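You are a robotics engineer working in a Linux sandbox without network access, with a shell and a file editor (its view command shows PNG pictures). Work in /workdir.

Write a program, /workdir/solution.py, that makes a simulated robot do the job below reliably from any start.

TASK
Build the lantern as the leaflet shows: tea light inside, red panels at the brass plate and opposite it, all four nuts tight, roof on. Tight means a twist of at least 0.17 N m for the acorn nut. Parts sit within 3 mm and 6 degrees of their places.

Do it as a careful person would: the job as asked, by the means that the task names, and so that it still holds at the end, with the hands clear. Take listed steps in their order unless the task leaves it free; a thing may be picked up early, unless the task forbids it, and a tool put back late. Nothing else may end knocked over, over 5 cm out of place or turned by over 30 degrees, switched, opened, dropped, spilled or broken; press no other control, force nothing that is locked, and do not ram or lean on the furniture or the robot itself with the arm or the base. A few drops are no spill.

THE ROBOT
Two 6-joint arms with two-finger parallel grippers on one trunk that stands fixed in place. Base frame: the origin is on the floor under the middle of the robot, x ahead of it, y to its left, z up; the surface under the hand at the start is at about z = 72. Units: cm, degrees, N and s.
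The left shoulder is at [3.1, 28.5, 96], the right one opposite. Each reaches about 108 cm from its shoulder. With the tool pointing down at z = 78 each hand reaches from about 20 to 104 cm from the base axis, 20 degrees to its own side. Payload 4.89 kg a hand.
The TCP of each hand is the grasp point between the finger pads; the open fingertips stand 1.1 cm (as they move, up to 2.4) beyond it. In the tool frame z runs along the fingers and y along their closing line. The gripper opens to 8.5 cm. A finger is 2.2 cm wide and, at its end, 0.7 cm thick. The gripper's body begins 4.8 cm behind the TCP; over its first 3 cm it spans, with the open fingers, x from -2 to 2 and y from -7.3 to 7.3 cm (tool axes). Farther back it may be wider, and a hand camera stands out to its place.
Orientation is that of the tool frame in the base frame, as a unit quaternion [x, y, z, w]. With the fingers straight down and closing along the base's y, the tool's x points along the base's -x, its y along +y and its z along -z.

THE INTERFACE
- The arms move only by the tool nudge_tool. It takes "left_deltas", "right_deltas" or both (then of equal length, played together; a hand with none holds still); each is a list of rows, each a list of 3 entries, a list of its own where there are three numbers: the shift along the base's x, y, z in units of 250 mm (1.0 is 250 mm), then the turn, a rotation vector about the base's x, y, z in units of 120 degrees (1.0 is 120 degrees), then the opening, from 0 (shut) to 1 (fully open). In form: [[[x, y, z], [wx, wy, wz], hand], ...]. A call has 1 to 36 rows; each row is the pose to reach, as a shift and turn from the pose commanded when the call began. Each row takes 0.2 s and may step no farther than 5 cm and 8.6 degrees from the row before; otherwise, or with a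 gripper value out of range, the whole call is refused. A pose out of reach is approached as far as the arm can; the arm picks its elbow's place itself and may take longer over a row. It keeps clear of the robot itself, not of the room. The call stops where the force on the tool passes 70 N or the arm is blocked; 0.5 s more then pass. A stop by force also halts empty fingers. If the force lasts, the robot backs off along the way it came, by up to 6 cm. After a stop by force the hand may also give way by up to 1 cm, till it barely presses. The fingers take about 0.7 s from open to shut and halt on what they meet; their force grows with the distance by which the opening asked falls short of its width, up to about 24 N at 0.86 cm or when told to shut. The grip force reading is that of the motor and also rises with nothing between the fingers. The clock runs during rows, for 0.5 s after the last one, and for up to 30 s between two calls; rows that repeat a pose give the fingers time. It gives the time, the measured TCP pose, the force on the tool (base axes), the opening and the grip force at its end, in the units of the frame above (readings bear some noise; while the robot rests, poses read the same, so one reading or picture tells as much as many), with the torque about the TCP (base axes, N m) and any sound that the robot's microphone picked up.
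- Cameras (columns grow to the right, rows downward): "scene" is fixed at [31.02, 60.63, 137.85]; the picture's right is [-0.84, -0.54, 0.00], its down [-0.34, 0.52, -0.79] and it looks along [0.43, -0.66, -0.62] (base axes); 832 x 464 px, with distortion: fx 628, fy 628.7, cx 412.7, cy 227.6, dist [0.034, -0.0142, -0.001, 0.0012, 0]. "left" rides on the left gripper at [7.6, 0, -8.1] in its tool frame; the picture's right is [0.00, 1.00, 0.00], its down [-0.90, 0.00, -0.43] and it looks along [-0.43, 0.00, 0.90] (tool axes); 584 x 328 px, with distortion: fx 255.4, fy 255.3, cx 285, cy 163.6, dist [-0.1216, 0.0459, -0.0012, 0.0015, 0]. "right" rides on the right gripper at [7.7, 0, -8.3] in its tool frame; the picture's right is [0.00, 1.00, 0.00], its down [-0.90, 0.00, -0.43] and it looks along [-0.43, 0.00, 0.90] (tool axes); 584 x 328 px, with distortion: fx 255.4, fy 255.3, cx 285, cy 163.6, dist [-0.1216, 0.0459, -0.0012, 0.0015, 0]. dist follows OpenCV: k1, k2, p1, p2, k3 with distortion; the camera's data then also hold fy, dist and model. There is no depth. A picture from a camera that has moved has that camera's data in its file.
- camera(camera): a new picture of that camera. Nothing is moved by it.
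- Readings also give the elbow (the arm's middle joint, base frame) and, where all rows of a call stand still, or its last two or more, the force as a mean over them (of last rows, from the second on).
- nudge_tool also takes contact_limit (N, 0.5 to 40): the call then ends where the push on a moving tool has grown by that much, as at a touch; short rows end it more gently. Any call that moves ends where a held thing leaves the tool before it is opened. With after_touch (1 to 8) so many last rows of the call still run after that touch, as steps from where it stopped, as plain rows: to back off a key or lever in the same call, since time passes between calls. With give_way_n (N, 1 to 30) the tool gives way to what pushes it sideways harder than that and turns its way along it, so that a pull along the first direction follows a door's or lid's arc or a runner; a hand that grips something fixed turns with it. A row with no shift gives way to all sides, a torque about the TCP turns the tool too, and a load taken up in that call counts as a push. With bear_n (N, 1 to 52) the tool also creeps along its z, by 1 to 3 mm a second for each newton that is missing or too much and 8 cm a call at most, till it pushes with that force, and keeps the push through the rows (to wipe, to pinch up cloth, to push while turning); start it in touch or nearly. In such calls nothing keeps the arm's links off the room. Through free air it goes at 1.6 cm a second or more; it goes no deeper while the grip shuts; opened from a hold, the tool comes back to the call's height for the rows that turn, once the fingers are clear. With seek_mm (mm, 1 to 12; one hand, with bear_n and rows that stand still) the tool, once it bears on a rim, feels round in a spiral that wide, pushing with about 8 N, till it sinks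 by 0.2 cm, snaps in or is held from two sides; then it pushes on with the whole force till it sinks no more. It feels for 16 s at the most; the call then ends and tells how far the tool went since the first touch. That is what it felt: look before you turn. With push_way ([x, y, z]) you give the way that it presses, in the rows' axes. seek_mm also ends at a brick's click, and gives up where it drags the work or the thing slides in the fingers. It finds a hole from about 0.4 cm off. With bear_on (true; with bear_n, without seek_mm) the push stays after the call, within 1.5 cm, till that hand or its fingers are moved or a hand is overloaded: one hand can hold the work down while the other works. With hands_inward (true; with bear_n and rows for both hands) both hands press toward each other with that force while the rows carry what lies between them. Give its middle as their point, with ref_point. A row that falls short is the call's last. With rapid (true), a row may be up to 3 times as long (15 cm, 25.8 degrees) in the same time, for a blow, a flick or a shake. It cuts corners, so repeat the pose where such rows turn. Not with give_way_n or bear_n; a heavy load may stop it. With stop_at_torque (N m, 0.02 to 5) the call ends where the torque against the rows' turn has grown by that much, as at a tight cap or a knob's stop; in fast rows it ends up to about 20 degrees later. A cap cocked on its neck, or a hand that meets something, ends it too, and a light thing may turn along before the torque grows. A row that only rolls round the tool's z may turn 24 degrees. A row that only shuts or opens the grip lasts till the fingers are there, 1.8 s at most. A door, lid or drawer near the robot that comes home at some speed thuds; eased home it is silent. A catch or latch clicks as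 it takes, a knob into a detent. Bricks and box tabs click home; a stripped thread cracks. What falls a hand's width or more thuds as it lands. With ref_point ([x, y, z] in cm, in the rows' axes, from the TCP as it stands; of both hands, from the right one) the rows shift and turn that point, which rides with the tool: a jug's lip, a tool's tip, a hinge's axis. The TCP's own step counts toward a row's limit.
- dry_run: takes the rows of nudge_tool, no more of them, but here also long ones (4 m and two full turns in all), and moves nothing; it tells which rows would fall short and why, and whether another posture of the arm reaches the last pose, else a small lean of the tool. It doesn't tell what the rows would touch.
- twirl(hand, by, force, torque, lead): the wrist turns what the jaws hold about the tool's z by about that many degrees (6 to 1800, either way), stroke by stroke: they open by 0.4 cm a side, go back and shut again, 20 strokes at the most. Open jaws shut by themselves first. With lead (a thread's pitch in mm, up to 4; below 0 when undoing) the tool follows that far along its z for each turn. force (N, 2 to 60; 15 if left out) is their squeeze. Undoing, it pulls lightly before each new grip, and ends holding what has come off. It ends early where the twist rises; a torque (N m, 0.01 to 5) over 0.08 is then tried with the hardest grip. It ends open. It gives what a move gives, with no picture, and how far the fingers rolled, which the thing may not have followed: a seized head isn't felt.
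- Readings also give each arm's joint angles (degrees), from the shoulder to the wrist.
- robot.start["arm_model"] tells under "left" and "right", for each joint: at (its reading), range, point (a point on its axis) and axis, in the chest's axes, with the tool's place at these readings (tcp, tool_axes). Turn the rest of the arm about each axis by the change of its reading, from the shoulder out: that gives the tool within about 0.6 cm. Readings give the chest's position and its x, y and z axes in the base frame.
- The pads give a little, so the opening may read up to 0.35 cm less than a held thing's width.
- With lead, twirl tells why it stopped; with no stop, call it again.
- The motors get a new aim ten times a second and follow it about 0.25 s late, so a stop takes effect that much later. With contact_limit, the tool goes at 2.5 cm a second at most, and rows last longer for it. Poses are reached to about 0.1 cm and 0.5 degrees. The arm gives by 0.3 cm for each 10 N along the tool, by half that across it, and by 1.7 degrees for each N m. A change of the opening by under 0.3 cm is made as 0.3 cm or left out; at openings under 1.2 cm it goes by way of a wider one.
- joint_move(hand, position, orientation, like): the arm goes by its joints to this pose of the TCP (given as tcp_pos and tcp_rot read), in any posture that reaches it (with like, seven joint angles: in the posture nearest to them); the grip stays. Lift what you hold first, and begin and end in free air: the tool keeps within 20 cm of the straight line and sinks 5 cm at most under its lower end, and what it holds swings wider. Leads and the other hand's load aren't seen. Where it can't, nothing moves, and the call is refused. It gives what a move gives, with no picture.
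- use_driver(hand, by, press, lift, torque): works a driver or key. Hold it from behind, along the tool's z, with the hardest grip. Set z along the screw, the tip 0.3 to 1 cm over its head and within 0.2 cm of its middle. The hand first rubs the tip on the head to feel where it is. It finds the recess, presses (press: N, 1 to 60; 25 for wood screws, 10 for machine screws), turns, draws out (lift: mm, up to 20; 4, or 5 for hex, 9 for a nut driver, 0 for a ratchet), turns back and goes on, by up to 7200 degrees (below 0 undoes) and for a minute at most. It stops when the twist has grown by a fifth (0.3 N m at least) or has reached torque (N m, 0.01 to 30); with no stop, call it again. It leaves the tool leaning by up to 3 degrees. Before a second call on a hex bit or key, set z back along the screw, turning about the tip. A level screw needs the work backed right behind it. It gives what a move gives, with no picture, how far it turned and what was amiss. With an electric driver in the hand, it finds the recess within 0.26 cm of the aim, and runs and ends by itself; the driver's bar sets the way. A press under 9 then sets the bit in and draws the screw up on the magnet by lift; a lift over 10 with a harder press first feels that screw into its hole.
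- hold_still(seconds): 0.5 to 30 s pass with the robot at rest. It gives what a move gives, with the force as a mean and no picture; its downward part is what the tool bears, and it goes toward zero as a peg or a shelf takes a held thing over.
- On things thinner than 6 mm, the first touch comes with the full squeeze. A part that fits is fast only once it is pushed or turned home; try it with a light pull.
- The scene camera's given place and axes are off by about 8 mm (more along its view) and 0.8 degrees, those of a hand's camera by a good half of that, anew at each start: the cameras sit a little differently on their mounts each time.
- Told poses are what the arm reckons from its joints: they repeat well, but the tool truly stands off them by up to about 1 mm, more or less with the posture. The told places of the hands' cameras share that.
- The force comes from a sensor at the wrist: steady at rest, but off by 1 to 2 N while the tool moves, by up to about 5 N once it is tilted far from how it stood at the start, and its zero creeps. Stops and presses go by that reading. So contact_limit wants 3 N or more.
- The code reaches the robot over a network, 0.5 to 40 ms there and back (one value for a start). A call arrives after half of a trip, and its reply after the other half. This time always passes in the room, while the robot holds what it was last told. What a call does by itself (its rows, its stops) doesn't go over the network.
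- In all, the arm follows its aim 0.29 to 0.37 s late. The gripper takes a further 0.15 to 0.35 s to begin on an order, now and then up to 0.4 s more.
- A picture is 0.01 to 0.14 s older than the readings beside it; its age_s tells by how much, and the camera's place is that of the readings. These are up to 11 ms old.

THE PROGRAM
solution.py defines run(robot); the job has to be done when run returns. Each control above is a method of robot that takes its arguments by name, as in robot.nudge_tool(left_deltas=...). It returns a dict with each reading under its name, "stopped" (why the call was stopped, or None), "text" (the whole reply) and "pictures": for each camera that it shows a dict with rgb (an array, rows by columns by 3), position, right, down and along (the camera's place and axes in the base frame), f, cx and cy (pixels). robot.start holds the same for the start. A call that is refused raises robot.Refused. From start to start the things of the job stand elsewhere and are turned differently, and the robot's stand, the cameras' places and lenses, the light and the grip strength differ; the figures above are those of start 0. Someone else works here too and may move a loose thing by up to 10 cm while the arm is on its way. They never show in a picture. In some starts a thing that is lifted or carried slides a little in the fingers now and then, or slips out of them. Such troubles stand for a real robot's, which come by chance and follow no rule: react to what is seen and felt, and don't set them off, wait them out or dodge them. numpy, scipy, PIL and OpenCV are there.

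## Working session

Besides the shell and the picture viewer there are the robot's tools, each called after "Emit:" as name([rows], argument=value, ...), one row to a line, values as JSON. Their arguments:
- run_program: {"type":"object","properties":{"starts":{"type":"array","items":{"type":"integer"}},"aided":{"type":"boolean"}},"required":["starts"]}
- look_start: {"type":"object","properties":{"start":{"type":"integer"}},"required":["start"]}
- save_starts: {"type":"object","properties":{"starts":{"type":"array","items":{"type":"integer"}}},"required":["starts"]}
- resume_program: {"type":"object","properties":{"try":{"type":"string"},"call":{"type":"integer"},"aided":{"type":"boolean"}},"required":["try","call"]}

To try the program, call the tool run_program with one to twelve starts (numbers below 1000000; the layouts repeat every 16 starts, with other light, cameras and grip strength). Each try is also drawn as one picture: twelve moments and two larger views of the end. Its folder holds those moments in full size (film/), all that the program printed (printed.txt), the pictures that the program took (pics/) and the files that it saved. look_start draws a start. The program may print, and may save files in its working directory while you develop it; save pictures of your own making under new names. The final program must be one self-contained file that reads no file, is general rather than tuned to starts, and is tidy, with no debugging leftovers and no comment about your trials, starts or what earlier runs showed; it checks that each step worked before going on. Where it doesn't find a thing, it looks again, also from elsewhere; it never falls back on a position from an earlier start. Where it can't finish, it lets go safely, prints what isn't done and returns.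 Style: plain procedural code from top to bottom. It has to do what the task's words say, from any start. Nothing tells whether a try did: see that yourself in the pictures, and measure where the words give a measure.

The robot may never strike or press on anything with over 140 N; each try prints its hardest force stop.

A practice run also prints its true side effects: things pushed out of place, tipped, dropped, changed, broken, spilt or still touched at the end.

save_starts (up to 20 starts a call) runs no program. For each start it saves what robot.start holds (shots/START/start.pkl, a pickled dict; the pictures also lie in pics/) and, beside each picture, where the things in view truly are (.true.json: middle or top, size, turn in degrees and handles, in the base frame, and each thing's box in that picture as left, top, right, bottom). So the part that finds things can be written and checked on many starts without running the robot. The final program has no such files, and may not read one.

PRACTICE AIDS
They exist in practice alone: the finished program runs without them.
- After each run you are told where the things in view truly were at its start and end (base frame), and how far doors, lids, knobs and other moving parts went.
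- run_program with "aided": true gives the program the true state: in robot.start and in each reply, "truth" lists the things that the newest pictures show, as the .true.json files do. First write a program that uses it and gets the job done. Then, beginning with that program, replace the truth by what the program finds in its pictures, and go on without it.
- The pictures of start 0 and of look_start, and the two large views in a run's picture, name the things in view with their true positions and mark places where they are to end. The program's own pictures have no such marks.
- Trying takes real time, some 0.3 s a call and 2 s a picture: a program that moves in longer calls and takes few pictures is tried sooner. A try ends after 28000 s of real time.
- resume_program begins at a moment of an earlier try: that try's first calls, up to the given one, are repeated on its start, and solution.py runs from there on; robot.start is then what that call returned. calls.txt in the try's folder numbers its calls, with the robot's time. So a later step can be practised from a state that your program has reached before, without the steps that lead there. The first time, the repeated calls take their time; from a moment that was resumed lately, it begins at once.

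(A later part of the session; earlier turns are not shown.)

```bash
cd /workdir && ls runs | tail -20 && wc -l src/*.py
```

```text
011_start18
011_start22
011_start26
011_start27
011_start34
011_start38
011_start42
011_start43
012_start27
013_start27
014_start27
015_start2
016_start0
016_start12
016_start13
016_start4
016_start7
016_start8
017_start2
017_start4
  105 src/a_head.py
  101 src/b_robot.py
  119 src/c_parts.py
   64 src/d_camera.py
   85 src/e_fit.py
  127 src/f_search.py
  165 src/g_plan.py
  143 src/h_look.py
  267 src/i_job.py
   66 src/z_dev.py
 1242 total
```

```bash
cd /workdir && cat runs/017_start2/log.txt | cut -c1-220
```

```text
[31s c21 v10] calibrated right [71.02 -8.29 79.02] tilt 0 yaw -0.1 err [ 0.02 -0.09  0.02] true tilt 0 yaw -90.0 [-0.08 -0.16 -0.58] [-0.43 -0.36 -0.55] pine [194.61 174.22 138.37]
[59s c40 v19] calibrated left [70.97 -8.3  79.06] tilt 0 yaw 0.0 err [-0.03 -0.1   0.06] true tilt 0 yaw -90.0 [-0.27  0.04  0.93] [0.03 0.21 0.06] pine [184.61 163.79 130.36]
[92s c61 v29] survey 16s missing [] frame [ 78.  -35.3  74.5] t0; roof [ 63.  -36.2  74.2] t0; red panel [64.  18.2 77.6] t0; red panel [76.  18.2 77.6] t1; green panel [82.  18.2 77.4] t4; green panel [70.  18.2 77.4] t
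[116s c65 v31] inspected tea light right q 0.95 [ 64.51 -27.8   74.75] tilt 0 yaw -1.0 err [ 0.01 -0.1   0.05] true tilt 0 yaw -90.0 slot None
[116s c65 v31] plan 0.7s right cost 5.3 w 3.7 o 6.1/6.1 [ 64.51 -27.8   76.31] yaw -0 lean [ 0. -0.] -> slot 0 [70.97 -8.3  77.52] yaw -0 lean [0. 0.]
[128s c72 v32] picked o 3.63 grip 33.6
[133s c74 v33] lined [70.94 -8.33 79.1 ] tilt 0 yaw -0.1 err [ 0.04 -0.03  0.  ] true tilt 0 yaw -90.0 | moved in hand [-0.   -0.03  0.04] target shift [0.04 0.03 0.  ]
[137s c76 v33]   > {'contact_limit': 6} stopped in row 10 (right hand): the force on the tool changed by as much as was asked; the commanded pose now lies on the row's line, as far along as  [71.1  -8.26 77.52] yaw -0 le
[149s c83 v35] inspected tea light right q 0.83 [71.07 -8.3  75.96] tilt 0 yaw 4.2 err [ 0.07 -0.1   0.06] true tilt 0 yaw -90.0 slot 0
[161s c88 v37] inspected post left q 0.77 [63.99  6.72 77.71] tilt 0 yaw 89.7 err [-0.01 -0.08  0.01] true tilt 0 yaw -90.0 slot None
[161s c88 v37] plan 0.2s right cost 6.3 w 2.0 o 4.4/4.4 [63.99  6.72 81.9 ] yaw -0 lean [ 0. -0.] -> slot 0 [75.77 -3.5  83.1 ] yaw 0 lean [0. 0.]
[180s c96 v38] picked o 2.01 grip 33.9
[184s c98 v39] lined [75.76 -3.52 92.57] tilt 0 yaw 0.6 err [-0.04 -0.02  0.07] true tilt 0 yaw -90.0 | moved in hand [ 0.02 -0.05  0.06] target shift [ 0.02  0.01 -0.  ]
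[198s c101 v39]   > {'contact_limit': 6} stopped in row 22 (right hand): the force on the tool changed by as much as was asked; the commanded pose now lies on the row's line, as far along as  [75.88 -3.48 83.14] yaw -1 l
[215s c108 v41] inspected post left q 0.54 [75.72 -3.45 79.51] tilt 0 yaw -3.3 err [-0.08 -0.05  0.61] true tilt 0 yaw -91.0 slot None
[215s c108 v41] plan 0.2s right cost 5.8 w 2.0 o 4.4/4.4 [75.72 -3.45 83.7 ] yaw -3 lean [ 0. -0.] -> slot 0 [75.77 -3.5  83.1 ] yaw 0 lean [0. 0.]
[240s c116 v42] picked o 2.01 grip 33.7
[241s c118 v43] lined [75.78 -3.47 92.04] tilt 0 yaw 0.2 err [-0.12 -0.07  0.24] true tilt 0 yaw -89.0 | moved in hand [ 0.04 -0.01 -0.45] target shift [0.05 0.02 0.  ]
[255s c121 v43]   > {'contact_limit': 6} stopped in row 22 (right hand): the force on the tool changed by as much as was asked; the commanded pose now lies on the row's line, as far along as  [75.83 -3.5  83.73] yaw 0 le
[271s c128 v45] inspected post left q 0.53 [75.77 -3.51 78.91] tilt 0 yaw 89.8 err [-0.03 -0.01  0.01] true tilt 0 yaw -89.0 slot 0
[278s c132 v47] inspected post left q 0.71 [69.98  6.73 77.72] tilt 0 yaw -179.5 err [-0.02 -0.07  0.02] true tilt 0 yaw -90.0 slot None
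[278s c132 v47] plan 0.2s right cost 6.3 w 2.0 o 4.4/4.4 [69.98  6.73 81.91] yaw 0 lean [0. 0.] -> slot 1 [66.17 -3.5  83.1 ] yaw 0 lean [0. 0.]
[298s c140 v48] picked o 2.01 grip 33.8
[301s c142 v49] lined [66.15 -3.48 92.57] tilt 0 yaw 0.8 err [0.05 0.02 0.07] true tilt 0 yaw -91.0 | moved in hand [ 0.   -0.06  0.09] target shift [0.06 0.03 0.  ]
[316s c145 v49]   > {'contact_limit': 6} stopped in row 22 (right hand): the force on the tool changed by as much as was asked; the commanded pose now lies on the row's line, as far along as  [66.2  -3.41 83.16] yaw -1 l
[332s c152 v51] inspected post left q 0.62 [66.25 -3.45 78.92] tilt 0 yaw -1.4 err [ 0.05 -0.05  0.02] true tilt 0 yaw -91.0 slot 1
[340s c156 v53] inspected post left q 0.71 [75.98  6.73 77.72] tilt 0 yaw 90.7 err [-0.02 -0.07  0.02] true tilt 0 yaw -90.0 slot None
[340s c156 v53] plan 0.2s right cost 5.3 w 2.0 o 4.4/4.4 [75.98  6.73 81.91] yaw 1 lean [ 0. -0.] -> slot 2 [ 66.17 -13.1   83.1 ] yaw 0 lean [0. 0.]
[361s c164 v54] picked o 2.04 grip 33.8
[364s c166 v55] lined [ 66.18 -13.15  92.54] tilt 0 yaw 0.5 err [-0.02 -0.05  0.04] true tilt 0 yaw -91.0 | moved in hand [ 0.01 -0.05  0.05] target shift [ 0.04 -0.03  0.  ]
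[379s c169 v55]   > {'contact_limit': 6} stopped in row 22 (right hand): the force on the tool changed by as much as was asked; the commanded pose now lies on the row's line, as far along as  [ 66.22 -13.1   83.13] yaw -
[388s c176 v57] inspected post right q 0.64 [ 66.25 -13.16  78.92] tilt 0 yaw -4.5 err [ 0.05 -0.16  0.02] true tilt 0 yaw -91.0 slot 2
[395s c180 v59] inspected post right q 0.79 [81.99  6.66 77.72] tilt 0 yaw -4.1 err [-0.01 -0.14  0.02] true tilt 0 yaw -90.0 slot None
[395s c180 v59] plan 0.2s right cost 6.3 w 2.0 o 4.4/4.4 [81.99  6.66 81.9 ] yaw -4 lean [-0.  0.] -> slot 3 [ 75.77 -13.1   83.1 ] yaw 0 lean [0. 0.]
[407s c187 v60] picked o 2.01 grip 34.1
[411s c189 v61] lined [ 75.84 -13.12  92.47] tilt 1 yaw 0.6 err [ 0.04 -0.02 -0.03] true tilt 1 yaw -90.0 | moved in hand [ 0.06 -0.05 -0.01] target shift [ 0.06 -0.02  0.  ]
[425s c192 v61]   > {'contact_limit': 6} stopped in row 22 (right hand): the force on the tool changed by as much as was asked; the commanded pose now lies on the row's line, as far along as  [ 75.84 -13.14  83.13] yaw -
[435s c199 v63] inspected post right q 0.66 [ 75.81 -13.15  78.91] tilt 0 yaw -1.4 err [ 0.01 -0.05  0.01] true tilt 0 yaw -90.0 slot 3
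[446s c204 v65] inspected red panel left q 0.84 [63.98 18.24 77.37] tilt 180 yaw -79.3 err [-0.02 -0.06  0.07] true tilt 0 yaw -90.0 slot None
[446s c204 v65] TROUBLE there is no way to grip the red panel < plan_for < advance < build < run < run < <module>
[482s c228 v75] survey 11s missing [] frame [ 78.  -35.3  74.5] t0; roof [ 63.  -36.2  74.2] t0; red panel [64.  18.2 77.6] t0; red panel [76.  18.2 77.6] t0; green panel [82.  18.2 77.4] t3; green panel [70.  18.2 77.4]
[502s c233 v77] inspected red panel left q 0.85 [63.99 18.24 77.36] tilt 180 yaw 0.0 err [-0.01 -0.06  0.06] true tilt 0 yaw -90.0 slot None
[502s c233 v77] TROUBLE there is no way to grip the red panel < plan_for < advance < build < run < run < <module>
[537s c257 v87] survey 11s missing [] frame [ 78.  -35.3  74.5] t0; roof [ 63.  -36.2  74.2] t0; red panel [64.  18.2 77.6] t0; red panel [76.  18.2 77.6] t1; green panel [82.  18.2 77.4] t4; green panel [70.  18.2 77.4]
[560s c262 v89] inspected red panel left q 0.88 [75.98 18.2  77.36] tilt 180 yaw -90.0 err [-0.02 -0.1   0.06] true tilt 0 yaw -90.0 slot None
[560s c262 v89] TROUBLE there is no way to grip the red panel < plan_for < advance < build < run < run < <module>
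[596s c286 v99] survey 10s missing [] frame [ 78.  -35.3  74.5] t0; roof [ 63.  -36.2  74.2] t0; red panel [64.  18.2 77.5] t0; red panel [76.  18.2 77.6] t1; green panel [82.  18.2 77.4] t4; green panel [70.  18.2 77.4]
[616s c291 v101] inspected red panel left q 0.84 [76.02 18.22 77.51] tilt 1 yaw 89.9 err [ 0.02 -0.08  0.21] true tilt 0 yaw -90.0 slot None
[616s c291 v101] plan 0.1s left cost 8.8 w 0.3 o 2.7/2.7 [75.96 18.25 81.84] yaw 90 lean [-0. -1.] -> slot 0 [66.17 -8.3  83.5 ] yaw -90 lean [0. 0.]
[628s c298 v102] picked o 0.27 grip 28.4
[636s c301 v103] lined [66.15 -8.26 90.55] tilt 0 yaw -89.3 err [-0.05  0.04  0.05] true tilt 0 yaw 90.0 | moved in hand [-0.01 -0.   -0.11] target shift [0.05 0.01 0.  ]
[649s c304 v103]   > {'contact_limit': 6} stopped in row 13 (left hand): the force on the tool changed by as much as was asked; the commanded pose now lies on the row's line, as far along as t [66.25 -8.31 83.7 ] yaw -91
[665s c311 v105] inspected red panel right q 0.83 [66.28 -8.4  79.15] tilt 0 yaw -90.5 err [ 0.08 -0.1   0.05] true tilt 0 yaw 89.0 slot 0
[678s c317 v107] inspected red panel left q 0.86 [63.99 18.19 77.35] tilt 0 yaw 90.0 err [-0.01 -0.11  0.05] true tilt 0 yaw -90.0 slot None
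[678s c317 v107] plan 0.2s right cost 8.8 w 0.3 o 2.7/2.7 [63.97 18.18 81.69] yaw 90 lean [ 0. -0.] -> slot 1 [75.77 -8.3  83.5 ] yaw -90 lean [0. 0.]
[697s c325 v108] picked o 0.27 grip 29.0
[705s c328 v109] lined [75.78 -8.25 90.87] tilt 0 yaw -89.9 err [-0.02  0.05  0.27] true tilt 0 yaw 90.0 | moved in hand [-0.03 -0.01  0.23] target shift [ 0.07  0.01 -0.  ]
[718s c331 v109]   > {'contact_limit': 6} stopped in row 13 (right hand): the force on the tool changed by as much as was asked; the commanded pose now lies on the row's line, as far along as  [75.87 -8.28 83.47] yaw -90
[729s c338 v111] inspected red panel right q 0.92 [75.99 -8.29 78.87] tilt 90 yaw -90.2 err [ 0.19  0.11 -0.23] true tilt 0 yaw 90.0 slot None
[729s c338 v111] TROUBLE there is no way to grip the red panel < plan_for < advance < build < run < run < <module>
[770s c363 v121] survey 9s missing [] frame [ 78.  -35.3  74.5] t0; roof [ 63.  -36.2  74.2] t0; red panel [75.8 -8.5 79.2] t0; green panel [82.  18.2 77.5] t4; green panel [70.  18.2 77.4] t0; nut [ 80.8 -19.2  74.1] t0
[784s c367 v123] inspected red panel right q 0.75 [75.81 -8.44 79.35] tilt 0 yaw 89.9 err [ 0.01 -0.04  0.25] true tilt 0 yaw 90.0 slot 1
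[795s c372 v125] inspected green panel left q 0.86 [69.99 18.22 77.37] tilt 0 yaw 90.0 err [-0.01 -0.08  0.07] true tilt 0 yaw -90.0 slot None
[795s c372 v125] plan 0.1s left cost 6.5 w 0.3 o 2.7/2.7 [69.99 18.22 81.7 ] yaw 90 lean [ 0. -0.] -> slot 0 [70.97 -3.5  83.5 ] yaw 0 lean [0. 0.]
[809s c379 v126] picked o 0.27 grip 29.0
[814s c381 v127] lined [71.   -3.51 90.42] tilt 0 yaw 0.6 err [-0.1  -0.01 -0.18] true tilt 0 yaw -180.0 | moved in hand [-0.01 -0.04 -0.24] target shift [0.01 0.02 0.  ]
[838s c391 v129] inspected green panel left q 0.58 [71.07 -3.53 79.16] tilt 1 yaw 0.2 err [ 0.07 -0.13  0.06] true tilt 0 yaw 180.0 slot 0
[846s c395 v131] inspected green panel left q 0.70 [81.98 17.94 77.05] tilt 90 yaw 89.9 err [-0.02 -0.36 -0.25] true tilt 0 yaw -90.0 slot None
[846s c395 v131] plan 0.3s left cost 12.3 w 0.3 o 2.7/2.7 [81.98 13.95 77.88] yaw 90 lean [45. -0.] -> slot None [81.97 19.04 81.35] yaw 90 lean [-45.  -0.]
[860s c402 v132] picked o 0.27 grip 28.8
[865s c404 v133] lined [81.97 18.24 81.06] tilt 0 yaw 89.6 err [-0.03 -0.36  0.26] true tilt 90 yaw 33.0 | moved in hand [-0.04  0.   -0.05] target shift [ 0.  0. -0.]
[885s c414 v135] inspected green panel left q 0.90 [81.96 18.5  77.05] tilt 90 yaw 90.4 err [-0.04 -0.1   0.05] true tilt 90 yaw 0.0 slot None
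[885s c414 v135] plan 0.3s left cost 12.3 w 0.3 o 2.7/2.7 [81.99 14.51 77.89] yaw -90 lean [45.  0.] -> slot None [81.97 19.04 81.35] yaw -90 lean [-45.  -0.]
[900s c421 v136] picked o 0.27 grip 28.7
[905s c423 v137] lined [81.89 18.25 81.11] tilt 0 yaw -89.5 err [-0.01 -0.05  0.11] true tilt 180 yaw 90.0 | moved in hand [-0.05  0.03  0.04] target shift [0. 0. 0.]
[910s c425 v137]   > {'contact_limit': 4} stopped in row 17 (left hand): the force on the tool changed by as much as was asked; the commanded pose now lies on the row's line, as far along as t [82.08 19.   81.37] yaw -90
[921s c432 v139] inspected green panel left q 0.73 [81.73 18.16 77.16] tilt 82 yaw -93.4 err [-0.07 -0.04 -0.14] true tilt 177 yaw 90.0 slot None
[921s c432 v139] plan 0.1s right cost 11.2 w 0.3 o 2.7/2.7 [81.52 14.11 78.33] yaw 87 lean [52. -3.] -> slot 1 [ 71.56 -13.1   83.34] yaw 0 lean [-0. 30.]
[943s c440 v140] picked o 0.27 grip 28.7
[949s c442 v141] lined [ 70.98 -13.15  90.56] tilt 0 yaw 1.7 err [-0.22 -0.05 -0.14] true tilt 98 yaw 2.0 | moved in hand [ 0.01 -0.03 -0.14] target shift [-0.04  0.02 -0.  ]
[952s c444 v141]   > {'contact_limit': 6} stopped in row 7 (right hand): the force on the tool changed by as much as was asked; the commanded pose now lies on the row's line, as far along as t [ 71.41 -13.05  92.88] yaw 
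[969s c445 v141]   > {'bear_n': 7, 'seek_mm': 3, 'push_way': [0, 0, -1]} None [ 70.73 -13.51  92.13] yaw 2 lean [ 0. 27.] F [-4.1  3.9  7.9] T [ 0.09 -0.45  0.26] o 0.33
[970s c446 v141]   > {'contact_limit': 6} stopped in row 4 (right hand): the force on the tool changed by as much as was asked; the commanded pose now lies on the row's line, as far along as t [ 70.8  -13.57  91.88] yaw 
[974s c447 v141]   > {'bear_n': 7, 'seek_mm': 3, 'push_way': [0, 0, -1]} stopped in row 3 (right hand): it sank and bears again, or is held from two sides; the commanded pose is now the measured one [ 70.67 -13.52  90.49
[975s c448 v141]   > {'contact_limit': 6} stopped in row 3 (right hand): the force on the tool changed by as much as was asked; the commanded pose now lies on the row's line, as far along as t [ 70.65 -13.51  90.47] yaw 
[992s c449 v141]   > {'bear_n': 7, 'seek_mm': 3, 'push_way': [0, 0, -1]} None [ 70.25 -13.62  90.14] yaw -2 lean [ 1. 25.] F [-2.8  0.   7.5] T [-0.12 -0.36  0.05] o 0.27
[995s c451 v142] lined [ 70.05 -13.63  90.11] tilt 4 yaw -0.7 err [-0.65 -0.03 -0.59] true tilt 114 yaw -1.0 | moved in hand [ 0.    0.03 -0.08] target shift [-0.1 -0.  -0. ]
[999s c453 v142]   > {'contact_limit': 6} stopped in row 12 (right hand): the force on the tool changed by as much as was asked; the commanded pose now lies on the row's line, as far along as  [ 71.38 -13.09  91.93] yaw 
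[1007s c454 v142]   > {'bear_n': 7, 'seek_mm': 3, 'push_way': [0, 0, -1]} stopped in row 3 (right hand): it sank and bears again, or is held from two sides; the commanded pose is now the measured one [ 70.95 -13.26  90.4
[1008s c455 v142]   > {'contact_limit': 6} stopped in row 3 (right hand): the force on the tool changed by as much as was asked; the commanded pose now lies on the row's line, as far along as t [ 70.93 -13.26  90.42] yaw
[1026s c456 v142]   > {'bear_n': 7, 'seek_mm': 3, 'push_way': [0, 0, -1]} None [ 70.51 -13.42  90.07] yaw -2 lean [ 1. 27.] F [-3.8  0.8  8.9] T [-0.18 -0.47  0.09] o 0.27
[1027s c457 v142]   > {'contact_limit': 6} stopped in row 5 (right hand): the force on the tool changed by as much as was asked; the commanded pose now lies on the row's line, as far along as t [ 70.39 -13.43  89.79] yaw
[1044s c458 v142]   > {'bear_n': 7, 'seek_mm': 3, 'push_way': [0, 0, -1]} None [ 70.03 -13.9   89.44] yaw 2 lean [-1. 26.] F [2.  4.6 6.9] T [ 0.05 -0.42  0.1 ] o 0.33
[1047s c460 v143] lined [ 69.56 -14.    90.02] tilt 4 yaw 2.6 err [-0.94 -0.1  -0.98] true tilt 122 yaw 2.0 | moved in hand [ 0.    0.01 -0.05] target shift [-0.11  0.    0.  ]
[1052s c462 v143]   > {'contact_limit': 6} stopped in row 14 (right hand): the force on the tool changed by as much as was asked; the commanded pose now lies on the row's line, as far along as  [ 71.33 -13.08  91.44] yaw
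[1060s c463 v143]   > {'bear_n': 7, 'seek_mm': 3, 'push_way': [0, 0, -1]} stopped in row 3 (right hand): it sank and bears again, or is held from two sides; the commanded pose is now the measured one [ 71.38 -13.52  90.2
[1061s c464 v143]   > {'contact_limit': 6} stopped in row 3 (right hand): the force on the tool changed by as much as was asked; the commanded pose now lies on the row's line, as far along as t [ 71.37 -13.5   90.19] yaw
[1079s c465 v143]   > {'bear_n': 7, 'seek_mm': 3, 'push_way': [0, 0, -1]} None [ 71.05 -13.81  89.93] yaw -2 lean [ 1. 30.] F [-4.3  2.7  7.2] T [-0.14 -0.29  0.2 ] o 0.33
[1080s c466 v143]   > {'contact_limit': 6} stopped in row 3 (right hand): the force on the tool changed by as much as was asked; the commanded pose now lies on the row's line, as far along as t [ 71.01 -13.85  89.86] yaw
[1097s c467 v143]   > {'bear_n': 7, 'seek_mm': 3, 'push_way': [0, 0, -1]} None [ 71.11 -13.72  89.71] yaw 1 lean [-1. 29.] F [-6.1  0.  10. ] T [-0.31 -0.32  0.1 ] o 0.27
[1100s c468 v143] TROUBLE the green panel does not go into its place < put < advance < build < run < run < <module> < _run_code
[1103s c469 v143]   > {'contact_limit': 4} stopped in row 12 (right hand): the force on the tool changed by as much as was asked; the commanded pose now lies on the row's line, as far along as  [ 71.17 -13.64  89.89] yaw
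[1201s c520 v165] survey 23s missing ['green panel'] frame [ 78.  -35.2  74.5] t0; roof [ 63.  -36.2  74.2] t0; nut [ 80.7 -19.   74.1] t0; nut [ 59.2 -21.9  74.1] t0; nut [ 75.4 -18.3  74.1] t0; nut [ 73.2 -26.2  74.1] 
[1201s c520 v165] TROUBLE no green panel is to be seen < advance < build < run < run < <module> < _run_code < _run_module_as_main
[1307s c568 v187] survey 23s missing ['green panel'] frame [ 78.  -35.1  74.5] t0; roof [ 63.  -36.2  74.2] t0; nut [ 59.2 -21.9  74.1] t0; nut [ 80.7 -19.   74.1] t0; nut [ 75.4 -18.3  74.1] t0; nut [ 73.1 -26.2  74.1] 
[1307s c568 v187] TROUBLE no green panel is to be seen < advance < build < run < run < <module> < _run_code < _run_module_as_main
[1412s c616 v209] survey 23s missing ['green panel'] frame [ 78.  -35.2  74.5] t0; roof [ 63.  -36.2  74.2] t0; nut [ 59.2 -21.9  74.1] t0; nut [ 80.7 -19.   74.1] t0; nut [ 75.4 -18.3  74.1] t0; nut [ 73.2 -26.2  74.1] 
[1412s c616 v209] TROUBLE no green panel is to be seen < advance < build < run < run < <module> < _run_code < _run_module_as_main
[1517s c664 v231] survey 19s missing ['green panel'] frame [ 78.  -35.2  74.5] t0; roof [ 63.  -36.2  74.2] t0; nut [ 59.2 -21.9  74.1] t0; nut [ 80.7 -19.   74.1] t0; nut [ 75.4 -18.3  74.1] t0; nut [ 73.2 -26.2  74.1] 
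[1517s c664 v231] TROUBLE no green panel is to be seen < advance < build < run < run < <module> < _run_code < _run_module_as_main
[1620s c712 v253] survey 23s missing ['green panel'] frame [ 78.  -35.2  74.5] t0; roof [ 63.  -36.2  74.2] t0; nut [ 80.7 -19.   74.1] t0; nut [ 59.2 -21.9  74.1] t0; nut [ 75.4 -18.3  74.1] t0; nut [ 73.1 -26.2  74.1] 
[1620s c712 v253] TROUBLE no green panel is to be seen < advance < build < run < run < <module> < _run_code < _run_module_as_main
[1639s c714 v253] end 2638s real
```

```bash
cd /workdir && cat src/a_head.py src/b_robot.py src/c_parts.py
```

```text
"""Builds the star and tree lantern.

Units are cm, degrees, N and N m. A pose is a 4x4 matrix in the robot's base frame. A part's own frame has
its origin in the middle of its foot and z pointing up. A box is a row of its centre, axes and half sizes.
"""
import itertools

import cv2
import numpy as np
from numpy.linalg import inv, norm
from scipy.ndimage import maximum_filter
from scipy.spatial.transform import Rotation

HANDS = ("left", "right")
X, Y, Z = np.eye(3)

# What is known so far: the robot, its last reply, the openings asked for, the cameras' mounts and the things.
STATE = {}


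class Trouble(Exception):
    """A step did not work."""


# ---------------------------------------------------------------------------------------------- geometry

def pose(place=(0, 0, 0), turn=(0, 0, 0)):
    matrix = np.eye(4)
    matrix[:3, :3] = cv2.Rodrigues(np.radians(np.asarray(turn, float)))[0]
    matrix[:3, 3] = place
    return matrix


def spin(degrees):
    return pose(turn=degrees * Z)


def shifted(at, by):
    return pose(by) @ at


def placed(at, place):
    return shifted(at, place - at[:3, 3])


def apply(at, points):
    return np.asarray(points, float) @ at[:3, :3].T + at[:3, 3]


def turn_of(at):
    return Rotation.from_matrix(at[:3, :3]).as_rotvec(degrees=True)


def angle(a, b):
    return np.degrees(np.arctan2(norm(np.cross(a, b)), np.dot(a, b)))


def tilt_of(at):
    return angle(at[:3, 2], Z)


def yaw_of(at):
    return np.degrees(np.arctan2(at[1, 0] - at[0, 1], at[0, 0] + at[1, 1]))


def distance(a, b):
    return norm(a[:3, 3] - b[:3, 3])


def box(x, y, z):
    """The box that spans the given ranges."""
    spans = np.array([x, y, z], float)
    return np.concatenate([spans.mean(1), np.eye(3).ravel(), np.abs(spans[:, 1] - spans[:, 0]) / 2])[None]


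def moved(at, boxes):
    axes = boxes[:, 3:12].reshape(-1, 3, 3) @ at[:3, :3].T
    return np.hstack([apply(at, boxes[:, :3]), axes.reshape(-1, 9), boxes[:, 12:]])


def gap(these, those):
    """The least distance between two sets of boxes, by separating axes; below 0 where they overlap."""
    apart = these[:, None, :3] - those[None, :, :3]
    near = norm(apart, axis=2) - norm(these[:, None, 12:], axis=2) - norm(those[None, :, 12:], axis=2) < 3
    i, j = np.nonzero(near)
    if not len(i):
        return 3.0
    a, b = these[i, 3:12].reshape(-1, 3, 3), those[j, 3:12].reshape(-1, 3, 3)
    axes = np.concatenate([a, b, np.cross(a[:, :, None], b[:, None]).reshape(-1, 9, 3)], axis=1)
    lengths = norm(axes, axis=2)
    spread = (np.abs(axes @ a.transpose(0, 2, 1)) @ these[i, 12:, None]
              + np.abs(axes @ b.transpose(0, 2, 1)) @ those[j, 12:, None])
    gaps = (np.abs(axes @ apart[i, j][:, :, None]) - spread)[:, :, 0] / np.maximum(lengths, 1e-6)
    return min(3.0, np.where(lengths > 1e-3, gaps, -np.inf).max(axis=1).min())


def hidden(eye, points, boxes, slack=0.25):
    """Which points have a box between them and the eye."""
    rays, axes = points - eye, boxes[:, 3:12].reshape(-1, 3, 3)
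    start, along = axes @ (eye - boxes[:, :3])[:, :, None], axes @ rays.T + 1e-12
    middle, half = -start / along, boxes[:, 12:, None] / np.abs(along)
    enter, leave = (middle - half).max(axis=1), (middle + half).min(axis=1)
    return ((enter < leave) & (leave > 0) & (enter < 1 - slack / norm(rays, axis=1))).any(axis=0)


# --------------------------------------------------------------------------------------------- the robot

DOWN = pose(turn=180 * Y)
SHOULDERS = {"left": np.array([6.0, 42.0, 96.0]), "right": np.array([6.0, -42.0, 96.0])}
FULL_OPENING = 8.5


def tip_depth(opening):
    """How far the fingertips stand beyond the TCP."""
    return np.sqrt(5.6 ** 2 - (opening / 2 - 0.6) ** 2) - 3.2


def hand_boxes(opening):
    """The fingers, the gripper's body, the camera and the wrist, in the tool's frame."""
    tip, inner = tip_depth(opening), opening / 2
    boxes = [box((-1.9, 1.9), (-4.0, 4.0), (-10.3, -4.8)), box((-3.8, 3.8), (-3.8, 3.8), (-19, -10.2)),
             box((-5.6, -3.5), (-1.7, 1.7), (-12.4, -7.9)), box((3.7, 10.0), (-1.3, 1.3), (-12.6, -8.4)),
             box((-6, 6), (-6, 6), (-31, -19))]
    for side in (-1, 1):
        boxes += [box((-1.1, 1.1), (side * inner, side * (inner + 0.8)), (tip - 2.0, tip)),
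                  box((-1.15, 1.15), (side * inner, side * (inner + 1.35)), (tip - 4.0, tip - 2.0)),
                  box((-1.4, 1.4), (side * inner, side * (inner + 2.9)), (tip - 5.6, tip - 4.0)),
                  box((-1.9, 1.9), (side * 0.8 * inner, side * min(inner + 4.4, 7.2)), (-7.5, tip - 5.6)),
                  box((-1.0, 1.0), (side * 3, side * 7.2), (-9.5, -5.5))]
    return np.vstack(boxes)


def lean_and_yaw(tool):
    """A tool's orientation as a lean from pointing straight down (rotation vector) and a turn about that."""
    axis = np.cross(-Z, tool[:3, 2])
    lean = axis / max(norm(axis), 1e-9) * angle(-Z, tool[:3, 2])
    return lean, yaw_of(pose(turn=-lean) @ tool @ DOWN)


def tool_pose(place, yaw=0.0, lean=(0, 0, 0)):
    return pose(place, lean) @ spin(yaw) @ DOWN


def spare_reach(hand, tool):
    """How much farther the arm could stretch at this pose; below 0 if it can't take the pose."""
    lean, yaw = lean_and_yaw(tool)
    wrist = apply(tool, -24.2 * Z) - SHOULDERS[hand]
    radius = norm(wrist[:2])
    if radius < 28 or norm(lean) > 56 or abs(yaw) > 136:
        return -10.0
    heading = np.arctan2(wrist[1], wrist[0]) + np.arcsin(13.4 / radius) * (1 if hand == "left" else -1)
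    ahead = np.array([np.cos(heading), np.sin(heading), 0])
    link = np.cross(np.cross(Z, ahead), -tool[:3, 2])
    link /= norm(link)
    if angle(link, -tool[:3, 0]) > 160:
        return -10.0
    return 81.0 - np.hypot((wrist - 10 * link) @ ahead, (wrist - 10 * link)[2])


def reading(hand, name):
    return np.array(STATE["reply"][f"{hand}_{name}"], float)


def tool_of(hand):
    return pose(reading(hand, "tcp_pos"), Rotation.from_quat(reading(hand, "tcp_rot")).as_rotvec(degrees=True))


def between(start, goal, step):
    """Poses from start to goal; the wrist never winds through its stop."""
    (lean, yaw), (goal_lean, goal_yaw) = lean_and_yaw(start), lean_and_yaw(goal)
    count = int(max(distance(start, goal) / step, np.hypot(norm(goal_lean - lean), goal_yaw - yaw) / 7.5)) + 1
    return [tool_pose(start[:3, 3] + s * (goal[:3, 3] - start[:3, 3]), yaw + s * (goal_yaw - yaw),
                      lean + s * (goal_lean - lean)) for s in np.arange(1, count + 1) / count]


def follow(hand, path, opening=None, rest=0, **options):
    """Plays a list of tool poses. Returns why the arm stopped early, or None."""
    if opening is not None:
        STATE["opening"][hand] = min(opening, FULL_OPENING)
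    path = list(path) + [path[-1]] * rest
    start = tool_of(hand)
    while path:
        count = next((i for i, at in enumerate(path[:36]) if norm(turn_of(at @ inv(start))) > 160), 36)
        rows = [[list((at[:3, 3] - start[:3, 3]) / 25), list(turn_of(at @ inv(start)) / 120),
                 STATE["opening"][hand] / FULL_OPENING] for at in path[:count]]
        STATE["reply"] = STATE["robot"].nudge_tool(**{f"{hand}_deltas": rows}, **options)
        if STATE["reply"]["stopped"]:
            return STATE["reply"]["stopped"]
        start, path = path[:count][-1], path[count:]
    return None


def move(hand, *goals, step=4.0, **options):
    stations = [tool_of(hand), *goals]
    return follow(hand, [at for a, b in zip(stations, goals) for at in between(a, b, step)], **options)


def shift(hand, by, **options):
    return move(hand, shifted(tool_of(hand), by), **options)


def set_opening(hand, opening):
    follow(hand, [tool_of(hand)], opening)
    return float(reading(hand, "opening"))


# --------------------------------------------------------------------------------------------- the parts

CORNERS = np.array([(1, 1), (-1, 1), (-1, -1), (1, -1)], float)
RODS = 4.8 * CORNERS
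NO_BOXES = np.zeros((0, 15))


def flat(outline, z):
    return np.column_stack([outline, np.full(len(outline), z)])


def circle(radius, count=24):
    turns = np.arange(count) * 2 * np.pi / count
    return radius * np.column_stack([np.cos(turns), np.sin(turns)])


def prism(outline, low, high):
    return np.vstack([flat(outline, low), flat(outline, high)])


def lathe(*profile):
    return np.vstack([flat(circle(radius), z) for radius, z in profile])


def column(half, low, high, at=(0, 0)):
    return box((at[0] - half, at[0] + half), (at[1] - half, at[1] + half), (low, high))


def drum(radius, low, high):
    bar = box((-radius, radius), (-0.38 * radius, 0.38 * radius), (low, high))
    return np.vstack([moved(spin(turn), bar) for turn in (0, 45, 90, 135)])


def four_times(boxes):
    return np.vstack([moved(spin(turn), boxes) for turn in (0, 90, 180, 270)])


def panel(colour, half_motif):
    motif = np.array(half_motif + [(-x, z) for x, z in half_motif[::-1] if x])
    return {"hulls": [(prism(CORNERS * (4.15, 0.15), 0, 8.9), colour)],
            "loops": [(np.insert(motif, 1, 0.15 * side, axis=1), side * Y, colour, -1) for side in (-1, 1)],
            "boxes": box((-4.15, 4.15), (-0.15, 0.15), (0, 8.9)), "shades": NO_BOXES, "middle": 4.45, "period": 180}


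# A part is seen by the edges of convex hulls and of flat loops. A loop faces one way and has its colour inside (1)
# or around it (-1). The boxes enclose the part, and the shades hide its own edges. The part looks the same after
# a turn by its period, which is 0 if it is round.
FRAME_BARS = four_times(box((3, 6.5), (-6.5, 6.5), (0, 0.8)))
PARTS = {
    "base": {
        "hulls": [(prism(6.5 * CORNERS, 0, 1.8), "walnut")]
        + [(prism(rod + circle(0.3, 12), 11.3, 12.3), "steel") for rod in RODS],
        "loops": [], "boxes": column(6.5, 0, 1.8), "middle": 0.9, "period": 90,
        "shades": four_times(np.vstack([box((6.5, 7.8), (-3.1, 3.1), (0, 1.15)), column(0.3, 1.8, 11, RODS[0])]))},
    "tea light": {
        "hulls": [(lathe((1.83, 0), (1.85, 1.85)), "white"), (lathe((0.25, 2), (0.4, 2.7), (0.06, 3.7)), "amber")],
        "loops": [], "boxes": np.vstack([drum(1.85, 0, 1.85), column(0.35, 1.85, 3.7)]),
        "shades": np.vstack([drum(1.6, 0.1, 1.75), column(0.22, 1.85, 3.4)]), "middle": 0.95, "period": 0},
    "post": {
        "hulls": [(prism(CORNERS, 0, 9.6), "wood")],
        "loops": [(flat(circle(0.37), z), side * Z, "dark", 1) for z, side in ((0, -1), (9.6, 1))],
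        "boxes": column(1, 0, 9.6), "shades": NO_BOXES, "middle": 4.8, "period": 90},
    "red panel": panel("red", [(0, 7.3), (0.72, 5.33), (2.65, 5.25), (1.25, 3.95), (1.7, 1.95), (0, 3.05)]),
    "green panel": panel("green", [(0, 7.35), (1.1, 5.6), (0.65, 5.6), (1.7, 3.95), (1.15, 3.95), (2.35, 2.15),
                                   (0.45, 2.15), (0.45, 1.3)]),
    "frame": {
        "hulls": [(prism(6.5 * CORNERS, 0, 0.8), "walnut")],
        "loops": [(flat(3 * CORNERS, z), side * Z, "walnut", -1) for z in (0, 0.8) for side in (-1, 1)]
        + [(flat(rod + circle(0.38), z), side * Z, "dark", 1) for rod in RODS for z, side in ((0, -1), (0.8, 1))],
        "boxes": FRAME_BARS, "shades": FRAME_BARS, "middle": 0.4, "period": 90},
    "nut": {
        "hulls": [(lathe((0.8, 0), (1.2, 0.4), (1.2, 1.2), (1.11, 1.66), (0.85, 2.05), (0.46, 2.31), (0, 2.4)), "brass")],
        "loops": [(flat(circle(0.33), 0), -Z, "dark", 1)],
        "boxes": np.vstack([drum(1.2, 0.3, 1.7), drum(0.8, 0, 2.3)]), "shades": NO_BOXES, "middle": 1.2, "period": 0},
    "roof": {
        "hulls": [(np.vstack([prism(3.5 * CORNERS, 0.55, 0.85), flat(0.4 * CORNERS, 3)]), "red"),
                  (lathe((0.87, 3.55), (0.87, 4.9)), "wood")],
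        "loops": [], "shades": np.vstack([column(2.0, 0, 1.7), column(0.55, 1.7, 4.8)]), "middle": 1.2, "period": 90,
        "boxes": np.vstack([column(2.9, 0, 0.55), column(3.5, 0.55, 1.1), column(2.4, 1.1, 2), column(1.1, 2, 2.8),
                            drum(0.87, 2.8, 4.9)])},
}

# Where the parts belong, in the leaflet's order and in the frame of the base, whose brass plate is on its -x side.
SLOTS = {
    "tea light": [pose(1.2 * Z)],
    "post": [pose((*rod, 1.2)) for rod in RODS],
    "red panel": [spin(turn) @ pose((0, 4.8, 1.8)) for turn in (90, 270)],
    "green panel": [spin(turn) @ pose((0, 4.8, 1.8)) for turn in (0, 180)],
    "frame": [pose(10.8 * Z)],
    "nut": [pose((*rod, 11.6)) for rod in RODS],
    "roof": [pose(11.05 * Z)],
}

# The work board with its holders and what stands round it, seen from the middle of the base's foot.
ROWS = (-7, -1, 5, 11)
PINS = np.vstack([column(0.3, 0, 3, (x, 15)) for x in ROWS] + [column(0.3, 1.8, 12.3, rod) for rod in RODS])
HOLDERS = np.vstack(
    [four_times(box((6.5, 7.7), (-3, 3), (0, 1)))]
    + [box((x + 0.2 * side, x + 1.2 * side), (23, 30), (0, 1.2)) for x in ROWS for side in (-1, 1)]
    + [box((x - 0.6, x + 0.6), (-35, -19), (0, 1.2)) for x in (2.4, 11.6)])
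TABLE, BOARD = box((-39, 45), (-48, 70), (-9, -0.9)), box((-12.1, 15.9), (-36, 36), (-5, 0))
LEAFLET, LAUNDRY = moved(pose(19.6 * X, 30 * Y), box((0, 8), (-21, 21), (-2, 30))), box((-16, 30), (38.5, 70), (-1, 6))
BENCH = np.vstack([TABLE, BOARD, LEAFLET, LAUNDRY, PARTS["base"]["boxes"], HOLDERS])


def middle_of(kind, at):
    return apply(at, PARTS[kind]["middle"] * Z)


def boxes_of(thing):
    return moved(thing["at"], PARTS[thing["kind"]]["boxes"])


def obstacles(but=None, pins=True):
    """The boxes of the bench and of all known things but one."""
    fixed = moved(STATE["bench"], np.vstack([BENCH, PINS]) if pins else BENCH)
    return np.vstack([fixed] + [boxes_of(thing) for thing in STATE["things"] if thing is not but])
```

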